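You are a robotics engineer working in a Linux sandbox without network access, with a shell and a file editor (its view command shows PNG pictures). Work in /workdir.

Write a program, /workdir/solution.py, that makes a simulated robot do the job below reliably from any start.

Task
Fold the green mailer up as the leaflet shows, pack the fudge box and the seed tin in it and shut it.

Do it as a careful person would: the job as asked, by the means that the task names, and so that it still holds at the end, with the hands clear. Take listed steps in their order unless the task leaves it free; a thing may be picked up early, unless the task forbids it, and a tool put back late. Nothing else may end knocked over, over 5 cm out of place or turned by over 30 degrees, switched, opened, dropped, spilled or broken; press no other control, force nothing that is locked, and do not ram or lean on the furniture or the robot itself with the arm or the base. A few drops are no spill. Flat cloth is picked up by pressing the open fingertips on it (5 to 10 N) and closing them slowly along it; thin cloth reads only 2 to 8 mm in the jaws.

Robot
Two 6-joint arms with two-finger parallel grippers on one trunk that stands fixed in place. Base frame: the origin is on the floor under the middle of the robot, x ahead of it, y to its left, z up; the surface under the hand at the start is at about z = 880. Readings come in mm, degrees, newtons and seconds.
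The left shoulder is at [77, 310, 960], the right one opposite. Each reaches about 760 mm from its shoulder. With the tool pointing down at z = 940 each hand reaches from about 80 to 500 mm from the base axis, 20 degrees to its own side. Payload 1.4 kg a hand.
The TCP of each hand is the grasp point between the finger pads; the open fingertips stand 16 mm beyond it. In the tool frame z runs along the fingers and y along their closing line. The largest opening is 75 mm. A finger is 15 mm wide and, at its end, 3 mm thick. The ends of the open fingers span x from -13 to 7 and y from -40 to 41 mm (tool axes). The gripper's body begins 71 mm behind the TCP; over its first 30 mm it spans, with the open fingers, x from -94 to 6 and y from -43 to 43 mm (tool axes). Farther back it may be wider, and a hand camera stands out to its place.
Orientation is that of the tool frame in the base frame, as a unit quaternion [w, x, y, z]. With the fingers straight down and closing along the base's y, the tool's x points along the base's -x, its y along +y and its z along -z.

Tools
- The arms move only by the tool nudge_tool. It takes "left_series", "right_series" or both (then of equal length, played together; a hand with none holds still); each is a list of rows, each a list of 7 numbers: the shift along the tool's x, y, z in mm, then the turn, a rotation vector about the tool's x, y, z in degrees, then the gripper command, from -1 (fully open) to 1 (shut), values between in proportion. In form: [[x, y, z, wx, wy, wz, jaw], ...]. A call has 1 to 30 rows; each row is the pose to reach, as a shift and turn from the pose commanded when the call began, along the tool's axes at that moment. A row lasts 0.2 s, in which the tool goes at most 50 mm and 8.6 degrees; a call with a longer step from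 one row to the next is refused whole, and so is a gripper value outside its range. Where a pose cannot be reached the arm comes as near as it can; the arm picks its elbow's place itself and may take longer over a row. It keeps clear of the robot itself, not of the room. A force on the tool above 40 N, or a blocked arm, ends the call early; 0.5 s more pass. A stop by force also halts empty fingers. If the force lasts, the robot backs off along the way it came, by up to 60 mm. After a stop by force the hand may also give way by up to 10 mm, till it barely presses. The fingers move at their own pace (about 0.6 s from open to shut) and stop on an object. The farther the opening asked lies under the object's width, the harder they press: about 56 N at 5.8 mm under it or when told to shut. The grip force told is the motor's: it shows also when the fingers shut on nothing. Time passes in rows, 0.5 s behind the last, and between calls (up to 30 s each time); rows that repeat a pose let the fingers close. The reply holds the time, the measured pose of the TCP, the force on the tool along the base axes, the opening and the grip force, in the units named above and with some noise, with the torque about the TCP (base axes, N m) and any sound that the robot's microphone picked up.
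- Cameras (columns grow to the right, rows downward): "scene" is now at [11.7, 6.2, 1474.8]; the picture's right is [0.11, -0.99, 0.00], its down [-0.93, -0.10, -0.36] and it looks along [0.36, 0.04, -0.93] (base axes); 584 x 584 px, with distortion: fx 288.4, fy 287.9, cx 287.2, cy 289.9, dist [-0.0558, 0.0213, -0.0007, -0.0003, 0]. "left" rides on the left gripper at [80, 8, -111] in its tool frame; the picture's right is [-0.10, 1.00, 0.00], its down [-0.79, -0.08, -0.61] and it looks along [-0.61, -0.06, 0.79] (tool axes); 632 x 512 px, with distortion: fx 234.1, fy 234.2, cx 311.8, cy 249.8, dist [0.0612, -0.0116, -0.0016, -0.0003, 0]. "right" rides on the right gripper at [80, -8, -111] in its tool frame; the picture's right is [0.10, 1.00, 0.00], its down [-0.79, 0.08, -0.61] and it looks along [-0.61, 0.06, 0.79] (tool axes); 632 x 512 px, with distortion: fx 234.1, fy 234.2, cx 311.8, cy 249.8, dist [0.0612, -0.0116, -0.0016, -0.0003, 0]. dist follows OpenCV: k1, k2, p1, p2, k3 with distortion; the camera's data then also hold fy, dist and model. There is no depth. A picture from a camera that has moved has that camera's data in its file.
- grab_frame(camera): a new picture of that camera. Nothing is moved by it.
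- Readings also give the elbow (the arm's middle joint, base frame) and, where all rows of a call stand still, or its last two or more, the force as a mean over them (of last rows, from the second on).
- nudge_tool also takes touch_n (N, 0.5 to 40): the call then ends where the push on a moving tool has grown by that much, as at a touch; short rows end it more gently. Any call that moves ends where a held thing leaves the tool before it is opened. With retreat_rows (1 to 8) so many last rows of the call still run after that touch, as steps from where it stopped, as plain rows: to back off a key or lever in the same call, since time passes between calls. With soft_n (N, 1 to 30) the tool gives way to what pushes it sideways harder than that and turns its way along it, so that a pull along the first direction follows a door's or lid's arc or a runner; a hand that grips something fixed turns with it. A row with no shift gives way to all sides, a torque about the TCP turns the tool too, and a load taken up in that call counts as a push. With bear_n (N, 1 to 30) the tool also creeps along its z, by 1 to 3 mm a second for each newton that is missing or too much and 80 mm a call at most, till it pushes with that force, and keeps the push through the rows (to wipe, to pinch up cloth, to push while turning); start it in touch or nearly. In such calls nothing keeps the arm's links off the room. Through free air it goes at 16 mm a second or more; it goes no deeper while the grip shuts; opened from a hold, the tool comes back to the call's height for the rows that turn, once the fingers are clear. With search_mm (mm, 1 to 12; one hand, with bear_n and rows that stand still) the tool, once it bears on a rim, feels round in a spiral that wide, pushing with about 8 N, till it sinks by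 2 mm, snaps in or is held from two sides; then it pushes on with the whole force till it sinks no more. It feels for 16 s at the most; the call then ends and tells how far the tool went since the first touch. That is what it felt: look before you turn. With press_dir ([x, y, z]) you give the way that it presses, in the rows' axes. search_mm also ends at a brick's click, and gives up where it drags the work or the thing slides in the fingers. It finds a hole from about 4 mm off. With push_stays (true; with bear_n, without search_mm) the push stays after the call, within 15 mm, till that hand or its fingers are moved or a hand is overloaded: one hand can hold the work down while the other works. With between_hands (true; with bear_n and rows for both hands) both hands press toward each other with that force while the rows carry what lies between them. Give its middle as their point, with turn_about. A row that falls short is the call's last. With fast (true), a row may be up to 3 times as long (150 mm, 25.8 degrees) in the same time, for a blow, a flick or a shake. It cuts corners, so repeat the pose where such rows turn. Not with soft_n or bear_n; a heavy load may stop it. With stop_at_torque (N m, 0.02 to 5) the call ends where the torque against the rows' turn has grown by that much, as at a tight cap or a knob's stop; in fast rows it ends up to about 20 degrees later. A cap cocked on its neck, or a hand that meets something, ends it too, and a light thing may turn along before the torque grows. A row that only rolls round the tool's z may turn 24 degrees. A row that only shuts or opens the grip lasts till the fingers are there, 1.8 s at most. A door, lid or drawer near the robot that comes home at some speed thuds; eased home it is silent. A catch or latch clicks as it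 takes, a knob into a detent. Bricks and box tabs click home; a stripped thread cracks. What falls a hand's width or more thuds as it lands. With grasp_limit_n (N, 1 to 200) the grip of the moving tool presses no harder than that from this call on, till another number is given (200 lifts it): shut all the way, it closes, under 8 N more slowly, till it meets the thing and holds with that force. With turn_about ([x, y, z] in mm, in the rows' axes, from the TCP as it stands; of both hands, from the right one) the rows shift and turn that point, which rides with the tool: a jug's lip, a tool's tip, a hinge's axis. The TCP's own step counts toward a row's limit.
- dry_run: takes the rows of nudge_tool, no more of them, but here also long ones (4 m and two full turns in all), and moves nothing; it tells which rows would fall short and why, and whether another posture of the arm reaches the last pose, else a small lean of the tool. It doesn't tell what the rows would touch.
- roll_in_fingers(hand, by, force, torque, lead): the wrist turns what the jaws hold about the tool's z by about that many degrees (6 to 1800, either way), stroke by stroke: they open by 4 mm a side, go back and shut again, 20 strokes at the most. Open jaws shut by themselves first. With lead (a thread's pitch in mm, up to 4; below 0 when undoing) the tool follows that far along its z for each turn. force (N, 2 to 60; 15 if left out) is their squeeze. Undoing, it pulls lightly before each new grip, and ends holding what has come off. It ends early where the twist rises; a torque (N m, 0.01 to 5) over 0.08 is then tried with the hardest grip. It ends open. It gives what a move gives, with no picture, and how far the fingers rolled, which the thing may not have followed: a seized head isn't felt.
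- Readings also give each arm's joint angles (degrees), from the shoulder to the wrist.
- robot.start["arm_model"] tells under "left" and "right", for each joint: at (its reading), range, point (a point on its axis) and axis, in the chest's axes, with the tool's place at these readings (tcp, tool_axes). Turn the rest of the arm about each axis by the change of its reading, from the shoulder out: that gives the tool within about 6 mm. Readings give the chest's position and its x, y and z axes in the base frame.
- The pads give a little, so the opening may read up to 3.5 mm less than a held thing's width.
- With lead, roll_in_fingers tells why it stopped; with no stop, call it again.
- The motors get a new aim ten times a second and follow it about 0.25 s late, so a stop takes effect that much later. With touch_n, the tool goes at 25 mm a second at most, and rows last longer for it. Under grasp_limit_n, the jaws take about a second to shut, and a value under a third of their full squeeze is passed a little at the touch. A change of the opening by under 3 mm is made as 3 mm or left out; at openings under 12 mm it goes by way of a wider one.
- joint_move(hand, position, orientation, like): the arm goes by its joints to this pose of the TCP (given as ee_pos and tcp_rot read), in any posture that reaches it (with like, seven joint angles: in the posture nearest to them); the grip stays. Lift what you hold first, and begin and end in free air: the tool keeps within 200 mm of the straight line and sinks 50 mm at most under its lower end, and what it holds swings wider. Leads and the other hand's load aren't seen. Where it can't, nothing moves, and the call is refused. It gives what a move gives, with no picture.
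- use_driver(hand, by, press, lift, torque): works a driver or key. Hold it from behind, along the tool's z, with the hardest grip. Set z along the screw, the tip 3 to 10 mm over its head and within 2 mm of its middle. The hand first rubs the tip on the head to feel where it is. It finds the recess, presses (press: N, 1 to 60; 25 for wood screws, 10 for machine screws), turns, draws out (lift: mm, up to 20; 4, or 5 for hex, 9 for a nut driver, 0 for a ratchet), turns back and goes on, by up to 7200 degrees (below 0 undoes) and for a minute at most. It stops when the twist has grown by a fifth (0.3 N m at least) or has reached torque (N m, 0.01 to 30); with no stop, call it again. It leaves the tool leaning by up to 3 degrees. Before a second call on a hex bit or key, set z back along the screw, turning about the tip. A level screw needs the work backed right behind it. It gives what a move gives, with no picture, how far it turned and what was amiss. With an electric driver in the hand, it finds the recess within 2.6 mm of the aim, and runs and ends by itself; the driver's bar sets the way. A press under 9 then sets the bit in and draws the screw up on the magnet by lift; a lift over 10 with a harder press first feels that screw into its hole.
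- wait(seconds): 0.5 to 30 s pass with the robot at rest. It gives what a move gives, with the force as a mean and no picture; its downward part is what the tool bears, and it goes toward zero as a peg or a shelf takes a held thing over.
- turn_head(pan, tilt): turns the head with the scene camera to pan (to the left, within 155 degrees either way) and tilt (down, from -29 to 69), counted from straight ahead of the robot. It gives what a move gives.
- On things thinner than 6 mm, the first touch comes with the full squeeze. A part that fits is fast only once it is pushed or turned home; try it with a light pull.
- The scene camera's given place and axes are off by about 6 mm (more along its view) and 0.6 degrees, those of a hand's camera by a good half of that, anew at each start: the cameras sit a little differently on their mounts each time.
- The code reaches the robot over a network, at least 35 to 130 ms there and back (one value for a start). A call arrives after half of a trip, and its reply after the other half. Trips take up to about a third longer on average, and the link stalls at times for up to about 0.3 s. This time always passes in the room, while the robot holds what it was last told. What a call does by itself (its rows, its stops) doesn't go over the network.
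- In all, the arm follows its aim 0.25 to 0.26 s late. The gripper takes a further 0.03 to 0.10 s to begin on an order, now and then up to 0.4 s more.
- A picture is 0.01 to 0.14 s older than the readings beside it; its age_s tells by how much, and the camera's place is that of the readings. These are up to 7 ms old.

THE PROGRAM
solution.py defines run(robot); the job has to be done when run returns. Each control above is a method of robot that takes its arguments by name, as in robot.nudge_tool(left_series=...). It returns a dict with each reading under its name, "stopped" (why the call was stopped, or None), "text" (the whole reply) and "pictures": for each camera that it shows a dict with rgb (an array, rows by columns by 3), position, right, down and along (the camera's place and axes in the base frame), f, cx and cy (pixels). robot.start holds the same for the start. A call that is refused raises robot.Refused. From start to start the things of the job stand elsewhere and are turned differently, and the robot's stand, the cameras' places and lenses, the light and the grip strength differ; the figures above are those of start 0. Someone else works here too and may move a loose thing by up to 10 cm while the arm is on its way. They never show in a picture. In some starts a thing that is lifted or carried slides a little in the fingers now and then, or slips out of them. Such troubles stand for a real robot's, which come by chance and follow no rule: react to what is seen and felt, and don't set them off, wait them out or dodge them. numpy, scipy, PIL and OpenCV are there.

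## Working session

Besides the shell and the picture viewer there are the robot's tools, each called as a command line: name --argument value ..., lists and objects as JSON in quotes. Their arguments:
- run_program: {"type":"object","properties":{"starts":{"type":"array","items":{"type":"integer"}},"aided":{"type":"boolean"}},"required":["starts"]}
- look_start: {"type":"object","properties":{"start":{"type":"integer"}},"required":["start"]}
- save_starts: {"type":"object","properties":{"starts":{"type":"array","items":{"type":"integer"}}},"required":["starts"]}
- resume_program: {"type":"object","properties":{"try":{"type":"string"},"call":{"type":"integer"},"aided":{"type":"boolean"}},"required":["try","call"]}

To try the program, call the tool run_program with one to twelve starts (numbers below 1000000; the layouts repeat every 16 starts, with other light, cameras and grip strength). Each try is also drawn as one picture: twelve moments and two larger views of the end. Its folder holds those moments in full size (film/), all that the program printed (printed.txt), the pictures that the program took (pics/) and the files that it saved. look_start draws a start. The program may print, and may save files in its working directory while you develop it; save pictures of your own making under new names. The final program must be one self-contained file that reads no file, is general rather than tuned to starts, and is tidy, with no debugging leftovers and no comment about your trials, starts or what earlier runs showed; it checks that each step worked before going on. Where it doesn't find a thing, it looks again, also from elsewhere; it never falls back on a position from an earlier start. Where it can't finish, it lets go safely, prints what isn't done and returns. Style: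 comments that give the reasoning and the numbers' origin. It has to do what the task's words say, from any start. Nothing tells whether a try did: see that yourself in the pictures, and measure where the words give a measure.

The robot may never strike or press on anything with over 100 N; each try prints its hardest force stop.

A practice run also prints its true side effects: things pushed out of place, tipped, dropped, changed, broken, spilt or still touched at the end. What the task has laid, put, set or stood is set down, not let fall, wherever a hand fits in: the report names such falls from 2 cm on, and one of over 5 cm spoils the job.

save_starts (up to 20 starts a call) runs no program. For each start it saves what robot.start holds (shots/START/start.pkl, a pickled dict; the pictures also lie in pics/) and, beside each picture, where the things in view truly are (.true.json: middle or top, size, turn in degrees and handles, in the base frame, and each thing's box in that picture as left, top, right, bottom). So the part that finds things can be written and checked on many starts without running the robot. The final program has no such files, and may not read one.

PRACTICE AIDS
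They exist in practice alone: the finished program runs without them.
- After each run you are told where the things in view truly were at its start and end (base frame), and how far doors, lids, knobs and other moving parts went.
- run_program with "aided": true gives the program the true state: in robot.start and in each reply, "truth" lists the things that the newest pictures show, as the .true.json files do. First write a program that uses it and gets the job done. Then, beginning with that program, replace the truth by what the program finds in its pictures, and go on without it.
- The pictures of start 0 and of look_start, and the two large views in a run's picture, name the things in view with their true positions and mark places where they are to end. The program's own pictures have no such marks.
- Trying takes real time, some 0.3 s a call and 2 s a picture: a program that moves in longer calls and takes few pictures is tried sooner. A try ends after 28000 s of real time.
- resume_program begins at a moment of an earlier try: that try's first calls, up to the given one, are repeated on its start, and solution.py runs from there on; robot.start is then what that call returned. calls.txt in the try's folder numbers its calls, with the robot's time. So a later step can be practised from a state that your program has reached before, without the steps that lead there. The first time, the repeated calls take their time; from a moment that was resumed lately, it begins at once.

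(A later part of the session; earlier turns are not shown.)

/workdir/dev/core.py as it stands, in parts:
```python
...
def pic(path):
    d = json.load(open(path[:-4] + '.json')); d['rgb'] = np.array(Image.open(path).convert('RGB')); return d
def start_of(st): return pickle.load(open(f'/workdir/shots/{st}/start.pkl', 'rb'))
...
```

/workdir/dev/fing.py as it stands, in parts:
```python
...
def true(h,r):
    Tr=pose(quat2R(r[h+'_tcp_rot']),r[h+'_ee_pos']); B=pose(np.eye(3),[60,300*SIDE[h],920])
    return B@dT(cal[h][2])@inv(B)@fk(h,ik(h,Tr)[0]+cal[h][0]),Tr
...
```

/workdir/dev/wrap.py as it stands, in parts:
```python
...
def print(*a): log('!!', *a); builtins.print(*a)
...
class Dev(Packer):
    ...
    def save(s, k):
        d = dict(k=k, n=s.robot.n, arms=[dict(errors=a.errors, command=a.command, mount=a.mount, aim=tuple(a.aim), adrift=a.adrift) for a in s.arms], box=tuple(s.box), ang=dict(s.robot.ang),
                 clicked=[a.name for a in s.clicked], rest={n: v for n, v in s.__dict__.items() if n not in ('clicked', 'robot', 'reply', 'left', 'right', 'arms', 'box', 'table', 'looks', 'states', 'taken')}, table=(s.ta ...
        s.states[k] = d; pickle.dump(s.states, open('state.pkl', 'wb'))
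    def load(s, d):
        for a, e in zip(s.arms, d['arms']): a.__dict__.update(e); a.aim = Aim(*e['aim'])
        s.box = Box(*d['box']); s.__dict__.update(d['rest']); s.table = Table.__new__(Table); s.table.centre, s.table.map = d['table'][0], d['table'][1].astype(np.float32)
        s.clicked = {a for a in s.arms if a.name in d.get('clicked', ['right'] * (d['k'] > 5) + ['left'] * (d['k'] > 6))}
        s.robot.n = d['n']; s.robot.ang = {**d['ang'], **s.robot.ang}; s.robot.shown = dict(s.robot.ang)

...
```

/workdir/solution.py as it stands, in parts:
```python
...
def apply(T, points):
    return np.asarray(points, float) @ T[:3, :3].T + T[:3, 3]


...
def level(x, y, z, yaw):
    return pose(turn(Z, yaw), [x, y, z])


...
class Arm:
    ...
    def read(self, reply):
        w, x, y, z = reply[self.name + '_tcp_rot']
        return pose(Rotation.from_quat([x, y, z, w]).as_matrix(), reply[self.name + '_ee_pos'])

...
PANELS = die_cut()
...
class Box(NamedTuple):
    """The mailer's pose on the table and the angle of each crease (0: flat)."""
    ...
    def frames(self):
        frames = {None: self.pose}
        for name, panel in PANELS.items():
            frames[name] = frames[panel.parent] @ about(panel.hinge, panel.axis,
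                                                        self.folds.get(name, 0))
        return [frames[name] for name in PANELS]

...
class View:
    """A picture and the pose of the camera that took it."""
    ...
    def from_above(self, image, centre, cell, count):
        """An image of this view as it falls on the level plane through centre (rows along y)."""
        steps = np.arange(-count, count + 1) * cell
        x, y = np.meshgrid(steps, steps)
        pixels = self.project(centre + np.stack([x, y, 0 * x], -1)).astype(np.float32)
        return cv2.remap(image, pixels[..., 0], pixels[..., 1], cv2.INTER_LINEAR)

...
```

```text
truly, at the start (base frame, mm): green mailer middle [334.0, 149.0, 741.0], turned -77.0 degrees; fudge box middle [591.0, -39.0, 759.0], turned 18.0 degrees; green mailer inside top [338.0, 150.0, 743.0], turned -77.0 degrees; seed tin middle [616.0, -136.0, 758.0], turned 11.0 degrees; green mailer back wall middle [431.0, 172.0, 741.0], turned to -0.0 degrees (shut 90.0, open 0.0); green mailer front wall middle [238.0, 127.0, 741.0], turned to 0.0 degrees (shut 90.0, open 0.0); green mailer left outer wall middle [302.0, 286.0, 741.0], turned to 0.0 degrees (shut 90.0, open 0.0); green mailer left back ear middle [398.0, 303.0, 741.0], turned to 0.0 degrees (shut 90.0, open 0.0); green mailer right outer wall middle [367.0, 12.0, 741.0], turned to 0.0 degrees (shut 90.0, open 0.0); green mailer right back ear middle [460.0, 40.0, 741.0], turned to 0.0 degrees (shut 90.0, open 0.0); green mailer left wall top middle [294.0, 321.0, 741.0], turned to 0.0 degrees (shut 90.0, open 0.0); green mailer left front ear middle [208.0, 258.0, 741.0], turned to -0.0 degrees (shut 90.0, open 0.0); green mailer lid middle [526.0, 194.0, 741.0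], turned to 0.0 degrees (shut 90.0, open 0.0); green mailer right front ear middle [270.0, -4.0, 741.0], turned to -0.0 degrees (shut 90.0, open 0.0); green mailer right wall top middle [375.0, -23.0, 741.0], turned to 0.0 degrees (shut 90.0, open 0.0); green mailer left inner wall middle [286.0, 356.0, 741.0], turned to 0.0 degrees (shut 90.0, open 0.0)
truly, at the end (base frame, mm): green mailer middle [380.0, 52.0, 741.0], turned -96.0 degrees; green mailer left wall top middle [390.0, 157.0, 807.0], turned to 80.6 degrees (shut 90.0, open 0.0); green mailer right wall top middle [369.0, -52.0, 807.0], turned to 81.4 degrees (shut 90.0, open 0.0); green mailer left outer wall middle [391.0, 160.0, 774.0], turned to 89.7 degrees (shut 90.0, open 0.0); green mailer left inner wall middle [390.0, 153.0, 776.0], turned to 98.7 degrees (shut 90.0, open 0.0); green mailer right outer wall middle [368.0, -56.0, 774.0], turned to 89.6 degrees (shut 90.0, open 0.0); green mailer right inner wall middle [369.0, -49.0, 775.0], turned to 97.9 degrees (shut 90.0, open 0.0); green mailer right lid wing middle [370.0, -39.0, 780.0], turned to 103.2 degrees (shut 90.0, open 0.0); green mailer lid middle [380.0, 52.0, 804.0], turned to 90.9 degrees (shut 90.0, open 0.0); green mailer front wall middle [313.0, 59.0, 774.0], turned to 89.2 degrees (shut 90.0, open 0.0); green mailer tuck flap middle [316.0, 59.0, 773.0], turned to 88.7 degrees (shut 90.0, open 0.0); green mailer back wall middle [445.0, 45.0, 774.0], turned to 91.1 degrees (shut 90.0, open 0.0); gift board middle [603.0, -88.0, 744.0], turned 15.0 degrees
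truly, parts that move: green mailer back wall turns from 90 (shut) to 0 (open) degrees: -0 at the start, -0 to 91.2 on the way, 91.1 at the end; green mailer front wall turns from 90 (shut) to 0 (open) degrees: 0 at the start, 0 to 150.5 on the way, 89.2 at the end; green mailer left outer wall turns from 90 (shut) to 0 (open) degrees: 0 at the start, 0 to 90.4 on the way, 89.7 at the end; green mailer left back ear turns from 90 (shut) to 0 (open) degrees: 0 at the start, -0.8 to 158.9 on the way, 89.6 at the end; green mailer right outer wall turns from 90 (shut) to 0 (open) degrees: 0 at the start, -0.1 to 90.4 on the way, 89.6 at the end; green mailer right back ear turns from 90 (shut) to 0 (open) degrees: 0 at the start, -1.2 to 160.5 on the way, 89.6 at the end; green mailer left wall top turns from 90 (shut) to 0 (open) degrees: 0 at the start, 0 to 99.1 on the way, 80.6 at the end; green mailer left front ear turns from 90 (shut) to 0 (open) degrees: -0 at the start, -42.2 to 172 on the way, 89.6 at the end

start 104: the program ran to its end; ended at 563 s after 371 calls; force stops 0; side effects: none; picture: runs/079_start104/film.png
truly, at the start (base frame, mm): green mailer middle [329.0, 183.0, 741.0], turned -98.0 degrees; fudge box middle [489.0, -235.0, 759.0], turned -169.0 degrees; green mailer inside top [333.0, 183.0, 743.0], turned -98.0 degrees; seed tin middle [476.0, -136.0, 758.0], turned -176.0 degrees; coffee bean beaker middle [340.0, -650.0, 920.0], turned 90.0 degrees; sponge middle [485.0, -555.0, 896.0]; green mailer front wall middle [231.0, 196.0, 741.0], turned to 0.0 degrees (shut 90.0, open 0.0); green mailer right outer wall middle [310.0, 43.0, 741.0], turned to 0.0 degrees (shut 90.0, open 0.0); green mailer right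 front ear middle [214.0, 62.0, 741.0], turned to -0.0 degrees (shut 90.0, open 0.0); green mailer back wall middle [427.0, 170.0, 741.0], turned to -0.0 degrees (shut 90.0, open 0.0); green mailer right wall top middle [305.0, 8.0, 741.0], turned to 0.0 degrees (shut 90.0, open 0.0); green mailer right back ear middle [408.0, 37.0, 741.0], turned to 0.0 degrees (shut 90.0, open 0.0); green mailer left outer wall middle [347.0, 323.0, 741.0], turned to 0.0 degrees (shut 90.0, open 0.0); green mailer left front ear middle [250.0, 330.0, 741.0], turned to -0.0 degrees (shut 90.0, open 0.0); green mailer right inner wall middle [301.0, -27.0, 741.0], turned to 0.0 degrees (shut 90.0, open 0.0); green mailer left back ear middle [443.0, 304.0, 741.0], turned to 0.0 degrees (shut 90.0, open 0.0)
truly, at the end (base frame, mm): green mailer middle [381.0, 56.0, 741.0], turned -96.0 degrees; green mailer left wall top middle [393.0, 161.0, 807.0], turned to 80.7 degrees (shut 90.0, open 0.0); green mailer right wall top middle [369.0, -48.0, 807.0], turned to 81.7 degrees (shut 90.0, open 0.0); green mailer left outer wall middle [393.0, 164.0, 774.0], turned to 89.6 degrees (shut 90.0, open 0.0); green mailer left inner wall middle [392.0, 157.0, 776.0], turned to 98.5 degrees (shut 90.0, open 0.0); green mailer right outer wall middle [369.0, -51.0, 774.0], turned to 89.6 degrees (shut 90.0, open 0.0); green mailer right inner wall middle [370.0, -44.0, 775.0], turned to 97.6 degrees (shut 90.0, open 0.0); green mailer right lid wing middle [370.0, -34.0, 780.0], turned to 103.2 degrees (shut 90.0, open 0.0); gift board middle [482.0, -186.0, 744.0], turned -173.0 degrees; green mailer lid middle [381.0, 56.0, 804.0], turned to 90.9 degrees (shut 90.0, open 0.0); green mailer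 front wall middle [314.0, 64.0, 774.0], turned to 89.2 degrees (shut 90.0, open 0.0); green mailer tuck flap middle [317.0, 64.0, 773.0], turned to 88.8 degrees (shut 90.0, open 0.0); green mailer back wall middle [446.0, 49.0, 774.0], turned to 91.2 degrees (shut 90.0, open 0.0); sponge middle [485.0, -555.0, 896.0]; green mailer leaflet middle [770.0, 79.0, 873.0], turned -87.0 degrees
truly, parts that move: green mailer front wall turns from 90 (shut) to 0 (open) degrees: 0 at the start, 0 to 151 on the way, 89.2 at the end; green mailer right outer wall turns from 90 (shut) to 0 (open) degrees: 0 at the start, 0 to 91 on the way, 89.6 at the end; green mailer right front ear turns from 90 (shut) to 0 (open) degrees: -0 at the start, -44 to 155.8 on the way, 89.6 at the end; green mailer back wall turns from 90 (shut) to 0 (open) degrees: -0 at the start, -0 to 91.2 on the way, 91.2 at the end; green mailer right wall top turns from 90 (shut) to 0 (open) degrees: 0 at the start, -0.5 to 99 on the way, 81.7 at the end; green mailer right back ear turns from 90 (shut) to 0 (open) degrees: 0 at the start, -1.2 to 159.7 on the way, 89.6 at the end; green mailer left outer wall turns from 90 (shut) to 0 (open) degrees: 0 at the start, 0 to 90.4 on the way, 89.6 at the end; green mailer left front ear turns from 90 (shut) to 0 (open) degrees: -0 at the start, -44 to 172 on the way, 89.6 at the end

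start 105: the program ran to its end; ended at 16 s after 15 calls; force stops 0; side effects: none; picture: runs/079_start105/film.png
truly, at the start (base frame, mm): green mailer middle [213.0, 495.0, 741.0], turned -12.0 degrees; fudge box middle [468.0, 237.0, 759.0], turned -25.0 degrees; green mailer inside top [214.0, 499.0, 743.0], turned -12.0 degrees; seed tin middle [421.0, 148.0, 758.0], turned -32.0 degrees; green mailer right front ear middle [323.0, 371.0, 741.0], turned to -0.0 degrees (shut 90.0, open 0.0); green mailer right outer wall middle [350.0, 465.0, 741.0], turned to 0.0 degrees (shut 90.0, open 0.0); green mailer right wall top middle [385.0, 457.0, 741.0], turned to 0.0 degrees (shut 90.0, open 0.0); green mailer front wall middle [192.0, 399.0, 741.0], turned to 0.0 degrees (shut 90.0, open 0.0); green mailer right inner wall middle [420.0, 450.0, 741.0], turned to 0.0 degrees (shut 90.0, open 0.0); green mailer right back ear middle [365.0, 562.0, 741.0], turned to 0.0 degrees (shut 90.0, open 0.0); gift board middle [444.0, 193.0, 744.0], turned -28.0 degrees; green mailer back wall middle [234.0, 592.0, 741.0], turned to -0.0 degrees (shut 90.0, open 0.0); green mailer left outer wall middle [75.0, 525.0, 741.0], turned to 0.0 degrees (shut 90.0, open 0.0); green mailer right lid wing middle [374.0, 662.0, 741.0], turned to 0.0 degrees (shut 90.0, open 0.0); green mailer left wall top middle [40.0, 533.0, 741.0], turned to 0.0 degrees (shut 90.0, open 0.0); green mailer lid middle [255.0, 687.0, 741.0], turned to 0.0 degrees (shut 90.0, open 0.0)
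truly, at the end (base frame, mm): green mailer middle [213.0, 495.0, 741.0], turned -12.0 degrees; fudge box middle [468.0, 237.0, 759.0], turned -25.0 degrees; green mailer inside top [214.0, 499.0, 743.0], turned -12.0 degrees; seed tin middle [421.0, 148.0, 758.0], turned -32.0 degrees; green mailer right outer wall middle [350.0, 465.0, 741.0], turned to 0.0 degrees (shut 90.0, open 0.0); green mailer right wall top middle [385.0, 457.0, 741.0], turned to 0.0 degrees (shut 90.0, open 0.0); green mailer right back ear middle [365.0, 562.0, 741.0], turned to 0.0 degrees (shut 90.0, open 0.0); green mailer right front ear middle [323.0, 371.0, 741.0], turned to -0.0 degrees (shut 90.0, open 0.0); green mailer right inner wall middle [420.0, 450.0, 741.0], turned to 0.0 degrees (shut 90.0, open 0.0); green mailer back wall middle [234.0, 592.0, 741.0], turned to -0.0 degrees (shut 90.0, open 0.0); green mailer front wall middle [192.0, 399.0, 741.0], turned to 0.0 degrees (shut 90.0, open 0.0); green mailer right lid wing middle [374.0, 662.0, 741.0], turned to 0.0 degrees (shut 90.0, open 0.0); green mailer lid middle [255.0, 687.0, 741.0], turned to 0.0 degrees (shut 90.0, open 0.0); green mailer left outer wall middle [75.0, 525.0, 741.0], turned to 0.0 degrees (shut 90.0, open 0.0); green mailer left back ear middle [102.0, 620.0, 741.0], turned to 0.0 degrees (shut 90.0, open 0.0); green mailer left wall top middle [40.0, 533.0, 741.0], turned to 0.0 degrees (shut 90.0, open 0.0)
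truly, parts that move: green mailer right front ear turns from 90 (shut) to 0 (open) degrees: -0 at the start, -0 to -0 on the way, -0 at the end; green mailer right outer wall turns from 90 (shut) to 0 (open) degrees: 0 at the start, 0 to 0 on the way, 0 at the end; green mailer right wall top turns from 90 (shut) to 0 (open) degrees: 0 at the start, 0 to 0 on the way, 0 at the end; green mailer front wall turns from 90 (shut) to 0 (open) degrees: 0 at the start, 0 to 0 on the way, 0 at the end; green mailer right inner wall turns from 90 (shut) to 0 (open) degrees: 0 at the start, 0 to 0 on the way, 0 at the end; green mailer right back ear turns from 90 (shut) to 0 (open) degrees: 0 at the start, 0 to 0 on the way, 0 at the end; green mailer back wall turns from 90 (shut) to 0 (open) degrees: -0 at the start, -0 to -0 on the way, -0 at the end; green mailer left outer wall turns from 90 (shut) to 0 (open) degrees: 0 at the start, 0 to 0 on the way, 0 at the end
Stopped: the mailer is not to be seen. Not done: raise the front wall; lift the lid; raise the back wall; fold the left ears in; fold the right ears in; lock the right side; lock the left side; pack the fudge box; pack the seed tin; fold wings and flap in; shut the lid.

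start 106: the program ran to its end; ended at 528 s after 342 calls; force stops 0; side effects: none; picture: runs/079_start106/film.png
truly, at the start (base frame, mm): green mailer middle [365.0, 118.0, 741.0], turned -105.0 degrees; fudge box middle [465.0, -172.0, 759.0], turned -11.0 degrees; green mailer inside top [369.0, 117.0, 743.0], turned -105.0 degrees; seed tin middle [441.0, -269.0, 758.0], turned -18.0 degrees; coffee bean beaker middle [440.0, -600.0, 920.0], turned 90.0 degrees; green mailer front wall middle [270.0, 143.0, 741.0], turned to 0.0 degrees (shut 90.0, open 0.0); green mailer right front ear middle [237.0, 12.0, 741.0], turned to -0.0 degrees (shut 90.0, open 0.0); green mailer right outer wall middle [330.0, -18.0, 741.0], turned to 0.0 degrees (shut 90.0, open 0.0); green mailer right wall top middle [320.0, -53.0, 741.0], turned to 0.0 degrees (shut 90.0, open 0.0); green mailer right inner wall middle [311.0, -87.0, 741.0], turned to 0.0 degrees (shut 90.0, open 0.0); green mailer left front ear middle [305.0, 273.0, 741.0], turned to -0.0 degrees (shut 90.0, open 0.0); green mailer back wall middle [461.0, 93.0, 741.0], turned to -0.0 degrees (shut 90.0, open 0.0); green mailer right back ear middle [426.0, -37.0, 741.0], turned to 0.0 degrees (shut 90.0, open 0.0); green mailer left outer wall middle [401.0, 255.0, 741.0], turned to 0.0 degrees (shut 90.0, open 0.0); sponge middle [585.0, -505.0, 896.0]; green mailer left wall top middle [410.0, 289.0, 741.0], turned to 0.0 degrees (shut 90.0, open 0.0)
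truly, at the end (base frame, mm): green mailer middle [380.0, 52.0, 741.0], turned -96.0 degrees; green mailer left wall top middle [390.0, 156.0, 807.0], turned to 81.3 degrees (shut 90.0, open 0.0); green mailer right wall top middle [369.0, -53.0, 807.0], turned to 81.4 degrees (shut 90.0, open 0.0); green mailer left outer wall middle [391.0, 160.0, 774.0], turned to 89.6 degrees (shut 90.0, open 0.0); green mailer left inner wall middle [390.0, 153.0, 776.0], turned to 98.0 degrees (shut 90.0, open 0.0); green mailer right outer wall middle [369.0, -56.0, 774.0], turned to 89.6 degrees (shut 90.0, open 0.0); green mailer right inner wall middle [370.0, -49.0, 775.0], turned to 97.9 degrees (shut 90.0, open 0.0); green mailer right lid wing middle [371.0, -39.0, 780.0], turned to 103.2 degrees (shut 90.0, open 0.0); gift board middle [455.0, -221.0, 744.0], turned -15.0 degrees; green mailer lid middle [380.0, 52.0, 804.0], turned to 90.9 degrees (shut 90.0, open 0.0); green mailer front wall middle [313.0, 58.0, 774.0], turned to 89.2 degrees (shut 90.0, open 0.0); green mailer tuck flap middle [316.0, 58.0, 773.0], turned to 88.7 degrees (shut 90.0, open 0.0); green mailer back wall middle [445.0, 45.0, 774.0], turned to 91.1 degrees (shut 90.0, open 0.0); sponge middle [585.0, -505.0, 896.0]
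truly, parts that move: green mailer front wall turns from 90 (shut) to 0 (open) degrees: 0 at the start, 0 to 153 on the way, 89.2 at the end; green mailer right front ear turns from 90 (shut) to 0 (open) degrees: -0 at the start, -51.5 to 155.9 on the way, 89.6 at the end; green mailer right outer wall turns from 90 (shut) to 0 (open) degrees: 0 at the start, 0 to 90.4 on the way, 89.6 at the end; green mailer right wall top turns from 90 (shut) to 0 (open) degrees: 0 at the start, -0.6 to 98.9 on the way, 81.4 at the end; green mailer right inner wall turns from 90 (shut) to 0 (open) degrees: 0 at the start, 0 to 110.4 on the way, 97.9 at the end; green mailer left front ear turns from 90 (shut) to 0 (open) degrees: -0 at the start, -45.8 to 172 on the way, 89.6 at the end; green mailer back wall turns from 90 (shut) to 0 (open) degrees: -0 at the start, -0 to 91.2 on the way, 91.1 at the end; green mailer right back ear turns from 90 (shut) to 0 (open) degrees: 0 at the start, -2.2 to 161.7 on the way, 89.6 at the end

start 107: the program ran to its end; ended at 531 s after 349 calls; force stops 0; side effects: none; picture: runs/079_start107/film.png
truly, at the start (base frame, mm): green mailer middle [336.0, 166.0, 741.0], turned -106.0 degrees; fudge box middle [569.0, -320.0, 759.0], turned -125.0 degrees; green mailer inside top [340.0, 165.0, 743.0], turned -106.0 degrees; seed tin middle [490.0, -259.0, 758.0], turned -132.0 degrees; green mailer left inner wall middle [394.0, 370.0, 741.0], turned to 0.0 degrees (shut 90.0, open 0.0); green mailer left wall top middle [384.0, 336.0, 741.0], turned to 0.0 degrees (shut 90.0, open 0.0); coffee bean beaker middle [390.0, -700.0, 920.0], turned 90.0 degrees; green mailer left front ear middle [279.0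, 322.0, 741.0], turned to -0.0 degrees (shut 90.0, open 0.0); green mailer left outer wall middle [375.0, 302.0, 741.0], turned to 0.0 degrees (shut 90.0, open 0.0); sponge middle [535.0, -605.0, 896.0]; green mailer left back ear middle [467.0, 269.0, 741.0], turned to 0.0 degrees (shut 90.0, open 0.0); green mailer front wall middle [241.0, 193.0, 741.0], turned to 0.0 degrees (shut 90.0, open 0.0); gift board middle [530.0, -289.0, 744.0], turned -128.0 degrees; green mailer left lid wing middle [560.0, 229.0, 741.0], turned to 0.0 degrees (shut 90.0, open 0.0); green mailer back wall middle [432.0, 139.0, 741.0], turned to -0.0 degrees (shut 90.0, open 0.0)
truly, at the end (base frame, mm): green mailer middle [377.0, 51.0, 741.0], turned -96.0 degrees; green mailer left wall top middle [388.0, 155.0, 807.0], turned to 80.0 degrees (shut 90.0, open 0.0); green mailer right wall top middle [367.0, -54.0, 807.0], turned to 81.7 degrees (shut 90.0, open 0.0); green mailer left outer wall middle [388.0, 159.0, 774.0], turned to 89.7 degrees (shut 90.0, open 0.0); green mailer left inner wall middle [387.0, 152.0, 776.0], turned to 99.2 degrees (shut 90.0, open 0.0); green mailer right outer wall middle [367.0, -57.0, 774.0], turned to 89.6 degrees (shut 90.0, open 0.0); green mailer right inner wall middle [367.0, -50.0, 775.0], turned to 97.6 degrees (shut 90.0, open 0.0); green mailer right lid wing middle [368.0, -40.0, 780.0], turned to 103.2 degrees (shut 90.0, open 0.0); green mailer lid middle [377.0, 51.0, 804.0], turned to 90.9 degrees (shut 90.0, open 0.0); green mailer front wall middle [311.0, 57.0, 774.0], turned to 89.2 degrees (shut 90.0, open 0.0); green mailer tuck flap middle [314.0, 57.0, 773.0], turned to 88.8 degrees (shut 90.0, open 0.0); gift board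 middle [530.0, -289.0, 744.0], turned -128.0 degrees; green mailer back wall middle [443.0, 44.0, 774.0], turned to 91.2 degrees (shut 90.0, open 0.0)
truly, parts that move: green mailer left inner wall turns from 90 (shut) to 0 (open) degrees: 0 at the start, 0 to 110.8 on the way, 99.2 at the end; green mailer left wall top turns from 90 (shut) to 0 (open) degrees: 0 at the start, 0 to 99.2 on the way, 80 at the end; green mailer left front ear turns from 90 (shut) to 0 (open) degrees: -0 at the start, -37.7 to 169 on the way, 89.6 at the end; green mailer left outer wall turns from 90 (shut) to 0 (open) degrees: 0 at the start, 0 to 90.4 on the way, 89.7 at the end; green mailer left back ear turns from 90 (shut) to 0 (open) degrees: 0 at the start, -0.8 to 157.9 on the way, 89.6 at the end; green mailer front wall turns from 90 (shut) to 0 (open) degrees: 0 at the start, 0 to 151.2 on the way, 89.2 at the end; green mailer left lid wing turns from 90 (shut) to 0 (open) degrees: 0 at the start, -25.2 to 172 on the way, 99.5 at the end; green mailer back wall turns from 90 (shut) to 0 (open) degrees: -0 at the start, -0 to 91.2 on the way, 91.2 at the end

start 108: the program ran to its end; ended at 503 s after 343 calls; force stops 0; side effects: none; picture: runs/079_start108/film.png
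truly, at the start (base frame, mm): green mailer middle [440.0, 82.0, 741.0], turned -68.0 degrees; fudge box middle [514.0, -257.0, 759.0], turned -104.0 degrees; green mailer inside top [444.0, 84.0, 743.0], turned -68.0 degrees; seed tin middle [419.0, -227.0, 758.0], turned -111.0 degrees; green mailer right front ear middle [399.0, -79.0, 741.0], turned to -0.0 degrees (shut 90.0, open 0.0); gift board middle [467.0, -242.0, 744.0], turned -107.0 degrees; green mailer right inner wall middle [519.0, -115.0, 741.0], turned to 0.0 degrees (shut 90.0, open 0.0); green mailer right wall top middle [506.0, -82.0, 741.0], turned to 0.0 degrees (shut 90.0, open 0.0); green mailer right outer wall middle [492.0, -48.0, 741.0], turned to 0.0 degrees (shut 90.0, open 0.0); green mailer left inner wall middle [361.0, 279.0, 741.0], turned to 0.0 degrees (shut 90.0, open 0.0); green mailer front wall middle [348.0, 46.0, 741.0], turned to 0.0 degrees (shut 90.0, open 0.0); green mailer left wall top middle [374.0, 246.0, 741.0], turned to 0.0 degrees (shut 90.0, open 0.0); green mailer left outer wall middle [387.0, 213.0, 741.0], turned to 0.0 degrees (shut 90.0, open 0.0); green mailer right back ear middle [581.0, -6.0, 741.0], turned to 0.0 degrees (shut 90.0, open 0.0); green mailer left front ear middle [299.0, 171.0, 741.0], turned to -0.0 degrees (shut 90.0, open 0.0); green mailer left back ear middle [480.0, 244.0, 741.0], turned to 0.0 degrees (shut 90.0, open 0.0)
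truly, at the end (base frame, mm): green mailer middle [379.0, 53.0, 741.0], turned -96.0 degrees; green mailer left wall top middle [390.0, 158.0, 807.0], turned to 80.7 degrees (shut 90.0, open 0.0); green mailer right wall top middle [368.0, -51.0, 807.0], turned to 81.7 degrees (shut 90.0, open 0.0); green mailer left outer wall middle [390.0, 161.0, 774.0], turned to 89.6 degrees (shut 90.0, open 0.0); green mailer left inner wall middle [389.0, 154.0, 776.0], turned to 98.6 degrees (shut 90.0, open 0.0); green mailer right outer wall middle [368.0, -55.0, 774.0], turned to 89.6 degrees (shut 90.0, open 0.0); green mailer right inner wall middle [368.0, -48.0, 775.0], turned to 97.6 degrees (shut 90.0, open 0.0); green mailer right lid wing middle [369.0, -38.0, 780.0], turned to 103.2 degrees (shut 90.0, open 0.0); gift board middle [467.0, -242.0, 744.0], turned -107.0 degrees; green mailer lid middle [379.0, 53.0, 804.0], turned to 90.9 degrees (shut 90.0, open 0.0); green mailer front wall middle [312.0, 60.0, 774.0], turned to 89.2 degrees (shut 90.0, open 0.0); green mailer tuck flap middle [315.0, 60.0, 773.0], turned to 88.7 degrees (shut 90.0, open 0.0); green mailer back wall middle [444.0, 47.0, 774.0], turned to 91.1 degrees (shut 90.0, open 0.0); sponge middle [535.0, -555.0, 896.0]
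truly, parts that move: green mailer right front ear turns from 90 (shut) to 0 (open) degrees: -0 at the start, -38.6 to 155.6 on the way, 89.6 at the end; green mailer right inner wall turns from 90 (shut) to 0 (open) degrees: 0 at the start, 0 to 109 on the way, 97.6 at the end; green mailer right wall top turns from 90 (shut) to 0 (open) degrees: 0 at the start, -0.6 to 99.3 on the way, 81.7 at the end; green mailer right outer wall turns from 90 (shut) to 0 (open) degrees: 0 at the start, 0 to 90.5 on the way, 89.6 at the end; green mailer left inner wall turns from 90 (shut) to 0 (open) degrees: 0 at the start, 0 to 110.1 on the way, 98.6 at the end; green mailer front wall turns from 90 (shut) to 0 (open) degrees: 0 at the start, 0 to 150.9 on the way, 89.2 at the end; green mailer left wall top turns from 90 (shut) to 0 (open) degrees: 0 at the start, 0 to 98.9 on the way, 80.7 at the end; green mailer left outer wall turns from 90 (shut) to 0 (open) degrees: 0 at the start, 0 to 90.4 on the way, 89.6 at the end

start 109: the program ran to its end; ended at 524 s after 343 calls; force stops 0; side effects: none; picture: runs/079_start109/film.png
truly, at the start (base frame, mm): green mailer middle [466.0, 216.0, 741.0], turned -88.0 degrees; fudge box middle [380.0, -174.0, 759.0], turned 16.0 degrees; green mailer inside top [470.0, 217.0, 743.0], turned -88.0 degrees; seed tin middle [402.0, -271.0, 758.0], turned 9.0 degrees; green mailer front wall middle [367.0, 213.0, 741.0], turned to 0.0 degrees (shut 90.0, open 0.0); green mailer right front ear middle [373.0, 78.0, 741.0], turned to -0.0 degrees (shut 90.0, open 0.0); green mailer right outer wall middle [471.0, 75.0, 741.0], turned to 0.0 degrees (shut 90.0, open 0.0); green mailer right wall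 top middle [473.0, 40.0, 741.0], turned to 0.0 degrees (shut 90.0, open 0.0); green mailer left front ear middle [363.0, 347.0, 741.0], turned to -0.0 degrees (shut 90.0, open 0.0); green mailer right inner wall middle [474.0, 4.0, 741.0], turned to 0.0 degrees (shut 90.0, open 0.0); gift board middle [391.0, -222.0, 744.0], turned 13.0 degrees; green mailer back wall middle [565.0, 220.0, 741.0], turned to -0.0 degrees (shut 90.0, open 0.0); green mailer left outer wall middle [460.0, 357.0, 741.0], turned to 0.0 degrees (shut 90.0, open 0.0); green mailer right back ear middle [569.0, 85.0, 741.0], turned to 0.0 degrees (shut 90.0, open 0.0); green mailer left wall top middle [459.0, 393.0, 741.0], turned to 0.0 degrees (shut 90.0, open 0.0); green mailer left back ear middle [558.0, 355.0, 741.0], turned to 0.0 degrees (shut 90.0, open 0.0)
truly, at the end (base frame, mm): green mailer middle [376.0, 53.0, 741.0], turned -95.0 degrees; green mailer left wall top middle [386.0, 158.0, 807.0], turned to 80.6 degrees (shut 90.0, open 0.0); green mailer right wall top middle [367.0, -52.0, 807.0], turned to 81.7 degrees (shut 90.0, open 0.0); green mailer left outer wall middle [386.0, 161.0, 774.0], turned to 89.7 degrees (shut 90.0, open 0.0); green mailer right outer wall middle [367.0, -55.0, 774.0], turned to 89.6 degrees (shut 90.0, open 0.0); green mailer left inner wall middle [385.0, 154.0, 776.0], turned to 98.7 degrees (shut 90.0, open 0.0); green mailer right inner wall middle [367.0, -48.0, 775.0], turned to 97.6 degrees (shut 90.0, open 0.0); gift board middle [391.0, -222.0, 744.0], turned 13.0 degrees; green mailer right lid wing middle [368.0, -38.0, 780.0], turned to 103.2 degrees (shut 90.0, open 0.0); green mailer lid middle [377.0, 53.0, 804.0], turned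 to 90.9 degrees (shut 90.0, open 0.0); green mailer front wall middle [310.0, 59.0, 774.0], turned to 89.2 degrees (shut 90.0, open 0.0); green mailer tuck flap middle [313.0, 59.0, 773.0], turned to 88.7 degrees (shut 90.0, open 0.0); green mailer back wall middle [442.0, 47.0, 774.0], turned to 91.2 degrees (shut 90.0, open 0.0); sponge middle [585.0, -505.0, 896.0]
truly, parts that move: green mailer front wall turns from 90 (shut) to 0 (open) degrees: 0 at the start, 0 to 154.4 on the way, 89.2 at the end; green mailer right front ear turns from 90 (shut) to 0 (open) degrees: -0 at the start, -56.3 to 156.1 on the way, 89.6 at the end; green mailer right outer wall turns from 90 (shut) to 0 (open) degrees: 0 at the start, 0 to 90.4 on the way, 89.6 at the end; green mailer right wall top turns from 90 (shut) to 0 (open) degrees: 0 at the start, -0.6 to 99.2 on the way, 81.7 at the end; green mailer left front ear turns from 90 (shut) to 0 (open) degrees: -0 at the start, -56.3 to 172 on the way, 89.6 at the end; green mailer right inner wall turns from 90 (shut) to 0 (open) degrees: 0 at the start, 0 to 107.6 on the way, 97.6 at the end; green mailer back wall turns from 90 (shut) to 0 (open) degrees: -0 at the start, -0 to 91.2 on the way, 91.2 at the end; green mailer left outer wall turns from 90 (shut) to 0 (open) degrees: 0 at the start, 0 to 90.4 on the way, 89.7 at the end

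start 110: the program ran to its end; ended at 551 s after 376 calls; force stops 0; side effects: none; picture: runs/079_start110/film.png
truly, at the start (base frame, mm): green mailer middle [367.0, 2.0, 741.0], turned -93.0 degrees; fudge box middle [516.0, -264.0, 759.0], turned 18.0 degrees; green mailer inside top [371.0, 1.0, 743.0], turned -93.0 degrees; seed tin middle [542.0, -361.0, 758.0], turned 11.0 degrees; coffee bean beaker middle [440.0, -700.0, 920.0], turned 90.0 degrees; green mailer left inner wall middle [379.0, 213.0, 741.0], turned to 0.0 degrees (shut 90.0, open 0.0); green mailer left wall top middle [377.0, 178.0, 741.0], turned to 0.0 degrees (shut 90.0, open 0.0); green mailer left front ear middle [277.0, 142.0, 741.0], turned to -0.0 degrees (shut 90.0, open 0.0); sponge middle [585.0, -605.0, 896.0]; green mailer left outer wall middle [375.0, 142.0, 741.0], turned to 0.0 degrees (shut 90.0, open 0.0); green mailer left back ear middle [472.0, 131.0, 741.0], turned to 0.0 degrees (shut 90.0, open 0.0); gift board middle [529.0, -312.0, 744.0], turned 15.0 degrees; green mailer front wall middle [268.0, 7.0, 741.0], turned to 0.0 degrees (shut 90.0, open 0.0); green mailer left lid wing middle [571.0, 111.0, 741.0], turned to 0.0 degrees (shut 90.0, open 0.0); green mailer right inner wall middle [355.0, -210.0, 741.0], turned to 0.0 degrees (shut 90.0, open 0.0)
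truly, at the end (base frame, mm): green mailer middle [377.0, 52.0, 741.0], turned -95.0 degrees; green mailer left wall top middle [386.0, 157.0, 807.0], turned to 80.3 degrees (shut 90.0, open 0.0); green mailer right wall top middle [367.0, -52.0, 807.0], turned to 81.2 degrees (shut 90.0, open 0.0); green mailer left outer wall middle [386.0, 160.0, 774.0], turned to 89.7 degrees (shut 90.0, open 0.0); green mailer left inner wall middle [386.0, 153.0, 776.0], turned to 98.9 degrees (shut 90.0, open 0.0); green mailer right outer wall middle [367.0, -56.0, 774.0], turned to 89.6 degrees (shut 90.0, open 0.0); green mailer right inner wall middle [368.0, -49.0, 776.0], turned to 98.1 degrees (shut 90.0, open 0.0); green mailer right lid wing middle [368.0, -39.0, 780.0], turned to 103.2 degrees (shut 90.0, open 0.0); green mailer lid middle [377.0, 52.0, 804.0], turned to 90.9 degrees (shut 90.0, open 0.0); green mailer front wall middle [310.0, 58.0, 774.0], turned to 89.2 degrees (shut 90.0, open 0.0); green mailer tuck flap middle [313.0, 58.0, 773.0], turned to 88.7 degrees (shut 90.0, open 0.0); green mailer back wall middle [442.0, 47.0, 774.0], turned to 91.2 degrees (shut 90.0, open 0.0); gift board middle [530.0, -313.0, 744.0], turned 15.0 degrees
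truly, parts that move: green mailer left inner wall turns from 90 (shut) to 0 (open) degrees: 0 at the start, 0 to 109.3 on the way, 98.9 at the end; green mailer left wall top turns from 90 (shut) to 0 (open) degrees: 0 at the start, 0 to 99 on the way, 80.3 at the end; green mailer left front ear turns from 90 (shut) to 0 (open) degrees: -0 at the start, -49.9 to 170.9 on the way, 89.6 at the end; green mailer left outer wall turns from 90 (shut) to 0 (open) degrees: 0 at the start, 0 to 90.4 on the way, 89.7 at the end; green mailer left back ear turns from 90 (shut) to 0 (open) degrees: 0 at the start, -1 to 157.5 on the way, 89.6 at the end; green mailer front wall turns from 90 (shut) to 0 (open) degrees: 0 at the start, 0 to 152.6 on the way, 89.2 at the end; green mailer left lid wing turns from 90 (shut) to 0 (open) degrees: 0 at the start, -24.2 to 172 on the way, 99.3 at the end; green mailer right inner wall turns from 90 (shut) to 0 (open) degrees: 0 at the start, 0 to 108.9 on the way, 98.1 at the end

start 111: the program ran to its end; ended at 524 s after 342 calls; force stops 0; side effects: none; picture: runs/079_start111/film.png
truly, at the start (base frame, mm): green mailer middle [346.0, 95.0, 741.0], turned -83.0 degrees; fudge box middle [601.0, -256.0, 759.0], turned -129.0 degrees; green mailer inside top [350.0, 96.0, 743.0], turned -83.0 degrees; seed tin middle [527.0, -189.0, 758.0], turned -136.0 degrees; coffee bean beaker middle [440.0, -600.0, 920.0], turned 90.0 degrees; green mailer front wall middle [248.0, 83.0, 741.0], turned to 0.0 degrees (shut 90.0, open 0.0); sponge middle [585.0, -505.0, 896.0]; green mailer right front ear middle [265.0, -51.0, 741.0], turned to -0.0 degrees (shut 90.0, open 0.0); green mailer left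 front ear middle [232.0, 217.0, 741.0], turned to -0.0 degrees (shut 90.0, open 0.0); green mailer right outer wall middle [363.0, -45.0, 741.0], turned to 0.0 degrees (shut 90.0, open 0.0); green mailer left outer wall middle [329.0, 235.0, 741.0], turned to 0.0 degrees (shut 90.0, open 0.0); green mailer back wall middle [444.0, 107.0, 741.0], turned to -0.0 degrees (shut 90.0, open 0.0); green mailer right wall top middle [367.0, -80.0, 741.0], turned to 0.0 degrees (shut 90.0, open 0.0); green mailer left wall top middle [324.0, 271.0, 741.0], turned to 0.0 degrees (shut 90.0, open 0.0); green mailer right back ear middle [459.0, -27.0, 741.0], turned to 0.0 degrees (shut 90.0, open 0.0); green mailer right inner wall middle [372.0, -115.0, 741.0], turned to 0.0 degrees (shut 90.0, open 0.0)
truly, at the end (base frame, mm): green mailer middle [379.0, 54.0, 741.0], turned -98.0 degrees; green mailer left wall top middle [393.0, 158.0, 807.0], turned to 80.9 degrees (shut 90.0, open 0.0); green mailer right wall top middle [365.0, -50.0, 807.0], turned to 82.1 degrees (shut 90.0, open 0.0); green mailer left outer wall middle [393.0, 162.0, 774.0], turned to 89.6 degrees (shut 90.0, open 0.0); green mailer left inner wall middle [392.0, 155.0, 776.0], turned to 98.4 degrees (shut 90.0, open 0.0); green mailer right outer wall middle [364.0, -54.0, 774.0], turned to 89.6 degrees (shut 90.0, open 0.0); green mailer right inner wall middle [365.0, -46.0, 775.0], turned to 97.2 degrees (shut 90.0, open 0.0); green mailer right lid wing middle [366.0, -37.0, 780.0], turned to 103.2 degrees (shut 90.0, open 0.0); green mailer lid middle [379.0, 54.0, 804.0], turned to 90.9 degrees (shut 90.0, open 0.0); gift board middle [564.0, -223.0, 744.0], turned -132.0 degrees; green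 mailer front wall middle [312.0, 63.0, 774.0], turned to 89.2 degrees (shut 90.0, open 0.0); green mailer tuck flap middle [315.0, 62.0, 773.0], turned to 88.7 degrees (shut 90.0, open 0.0); green mailer back wall middle [444.0, 45.0, 774.0], turned to 91.2 degrees (shut 90.0, open 0.0); sponge middle [585.0, -505.0, 896.0]
truly, parts that move: green mailer front wall turns from 90 (shut) to 0 (open) degrees: 0 at the start, 0 to 153.4 on the way, 89.2 at the end; green mailer right front ear turns from 90 (shut) to 0 (open) degrees: -0 at the start, -52.8 to 156.7 on the way, 89.6 at the end; green mailer left front ear turns from 90 (shut) to 0 (open) degrees: -0 at the start, -52.8 to 172 on the way, 89.6 at the end; green mailer right outer wall turns from 90 (shut) to 0 (open) degrees: 0 at the start, 0 to 90.4 on the way, 89.6 at the end; green mailer left outer wall turns from 90 (shut) to 0 (open) degrees: 0 at the start, 0 to 90.4 on the way, 89.6 at the end; green mailer back wall turns from 90 (shut) to 0 (open) degrees: -0 at the start, -0 to 91.2 on the way, 91.2 at the end; green mailer right wall top turns from 90 (shut) to 0 (open) degrees: 0 at the start, -0.5 to 99.1 on the way, 82.1 at the end; green mailer left wall top turns from 90 (shut) to 0 (open) degrees: 0 at the start, 0 to 99.1 on the way, 80.9 at the end
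```

```bash
cd /workdir/dev; cat ../runs/079_*/printed.txt; cat > chk.py <<'E'
"""chk.py run: for each start, the scene picture after packing and the last one"""
import sys,glob,os
from PIL import Image, ImageDraw
ds=sorted(glob.glob(f'/workdir/runs/{sys.argv[1]}_*'),key=lambda d:int(d.split('start')[1])); W=250
im=Image.new('RGB',(W*6,2*190*((len(ds)+5)//6)))
for k,d in enumerate(ds):
    fs=sorted(glob.glob(d+'/pics/*.png')); names=[os.path.basename(f)[4:-4] for f in fs]
    lone=[fs[i] for i in range(1,len(fs)-1) if names[i]=='scene' and names[i+1]!='left']
    last=[f for f in fs if 'scene' in f][-1]
    for j,f in enumerate((lone[-1] if lone else last,last)):
        p=Image.open(f).convert('RGB').crop((170,190,420,380)); ImageDraw.Draw(p).text((3,3),d.split('start')[1],fill='white'); im.paste(p,(W*(k%6),190*(2*(k//6)+j)))
im.save('/tmp/v.png')
E
python3 chk.py 079
```

```text
Stopped: the mailer is not to be seen. Not done: raise the front wall; lift the lid; raise the back wall; fold the left ears in; fold the right ears in; lock the right side; lock the left side; pack the fudge box; pack the seed tin; fold wings and flap in; shut the lid.
```

View /tmp/v.png

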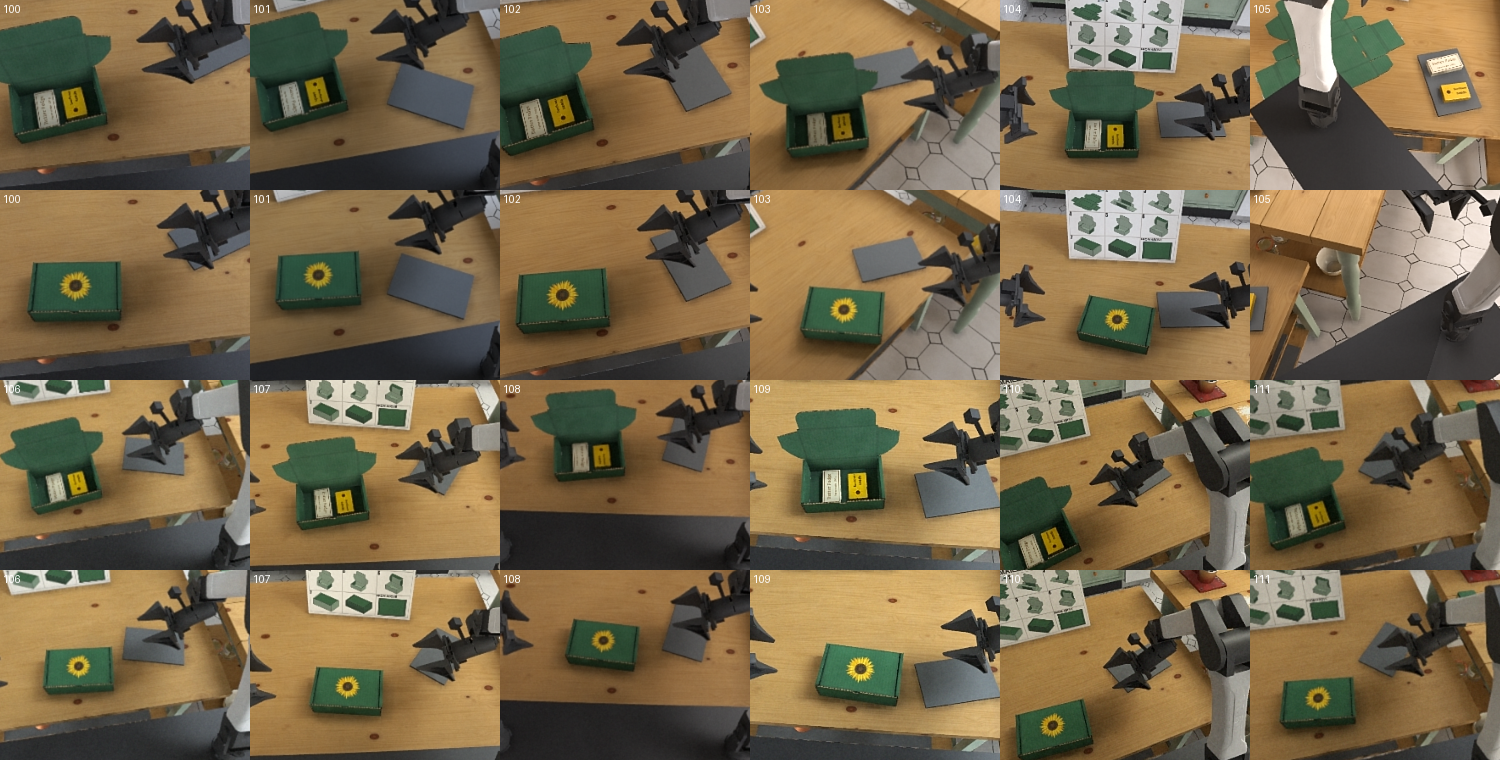

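View /workdir/runs/079_start105/film.png

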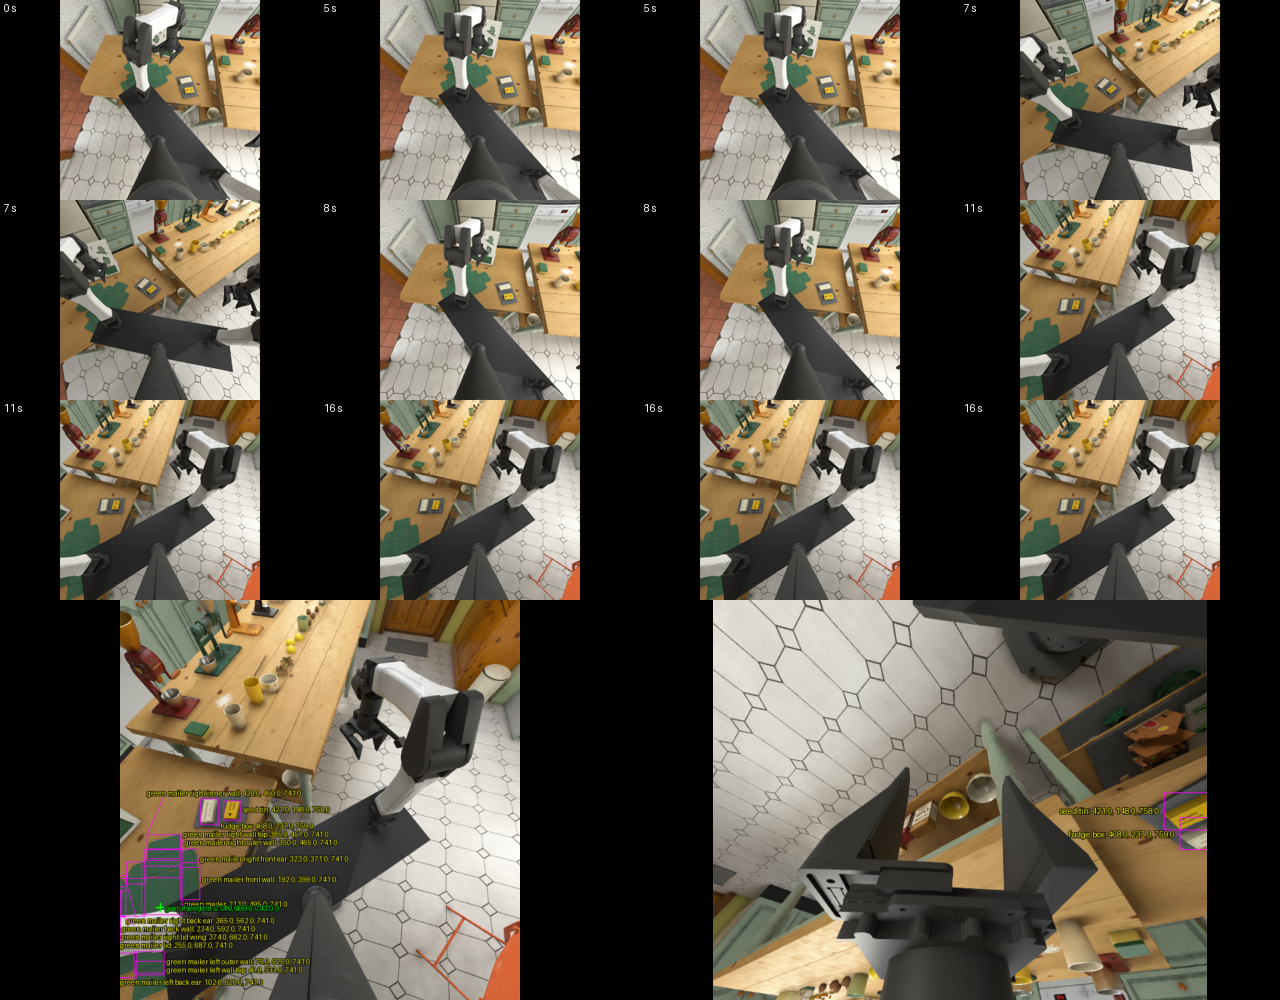

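```bash
cd /workdir/dev; export OMP_NUM_THREADS=1 OPENBLAS_NUM_THREADS=1; cp ../solution.py old/final_079.py; cat > map9.py <<'E'
exec(open('core.py').read())
fs=sorted(glob.glob('/workdir/runs/079_start105/pics/*scene.png')); print(fs)
ims=[]
for f in (fs[1],fs[2]):
    v=View(pic(f)); c=np.array([300,350,741.]); n=375; cell=2
    im=v.from_above(v.rgb,c,cell,n).astype(np.uint8)   # rows along y, cols along x
    im=np.ascontiguousarray(im.transpose(1,0,2)[::-1,::-1])  # x up, y left
    def px(x,y): return int(n-(y-c[1])/cell), int(n-(x-c[0])/cell)
    for x in range(-400,1100,100):
        cv2.line(im,px(x,-400),px(x,1100),(255,255,255) if x else (255,0,0),1); cv2.putText(im,str(x),(2,px(x,0)[1]-2),0,.4,(255,255,0),1)
    for y in range(-400,1200,100):
        cv2.line(im,px(-450,y),px(1050,y),(255,255,255) if y else (255,0,0),1); cv2.putText(im,str(y),(px(0,y)[0]+2,745),0,.4,(255,255,0),1)
    b=Box(level(213,495,740,-12),{})
    for F,p in zip(b.frames(),PANELS.values()): cv2.polylines(im,[np.array([px(*q[:2]) for q in apply(F,p.corners)])],True,(0,255,255),1)
    cv2.polylines(im,[np.array([px(*q) for q in ((-81,-420),(145,-420),(145,420),(-81,420))])],True,(255,0,255),1)
    ims.append(im)
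Image.fromarray(np.hstack(ims)).save('/tmp/v.png')
tr=json.load(open(glob.glob('/workdir/shots/9/pics/*scene.true.json')[0])); tr=tr if isinstance(tr,list) else tr['things']
for t in tr:
    if 'green mailer ' not in t['name'] or 'leaflet' in t['name']: print({k:v for k,v in t.items() if k in('name','centre','size','yaw')})
s=start_of(9); print({k:v for k,v in s.items() if 'pos' in k or 'head' in k})
E
python3 map9.py
```

```text
['/workdir/runs/079_start105/pics/000_scene.png', '/workdir/runs/079_start105/pics/005_scene.png', '/workdir/runs/079_start105/pics/007_scene.png', '/workdir/runs/079_start105/pics/009_scene.png', '/workdir/runs/079_start105/pics/011_scene.png']
{'name': 'green mailer', 'centre': [213.0, 495.0, 741.0], 'size': [216.0, 133.0, 3.0], 'yaw': -12.0}
{'name': 'fudge box', 'centre': [468.0, 237.0, 759.0], 'size': [105.0, 50.0, 20.0], 'yaw': -25.0}
{'name': 'seed tin', 'centre': [421.0, 148.0, 758.0], 'size': [80.0, 52.0, 19.0], 'yaw': -32.0}
{'left_ee_pos': [320.8, 470.3, 952.8], 'right_ee_pos': [314.4, -347.2, 973.0], 'chest position': [-0.1, 0.1, 960.0], 'head pan, tilt': [52.7, 59.8]}
```

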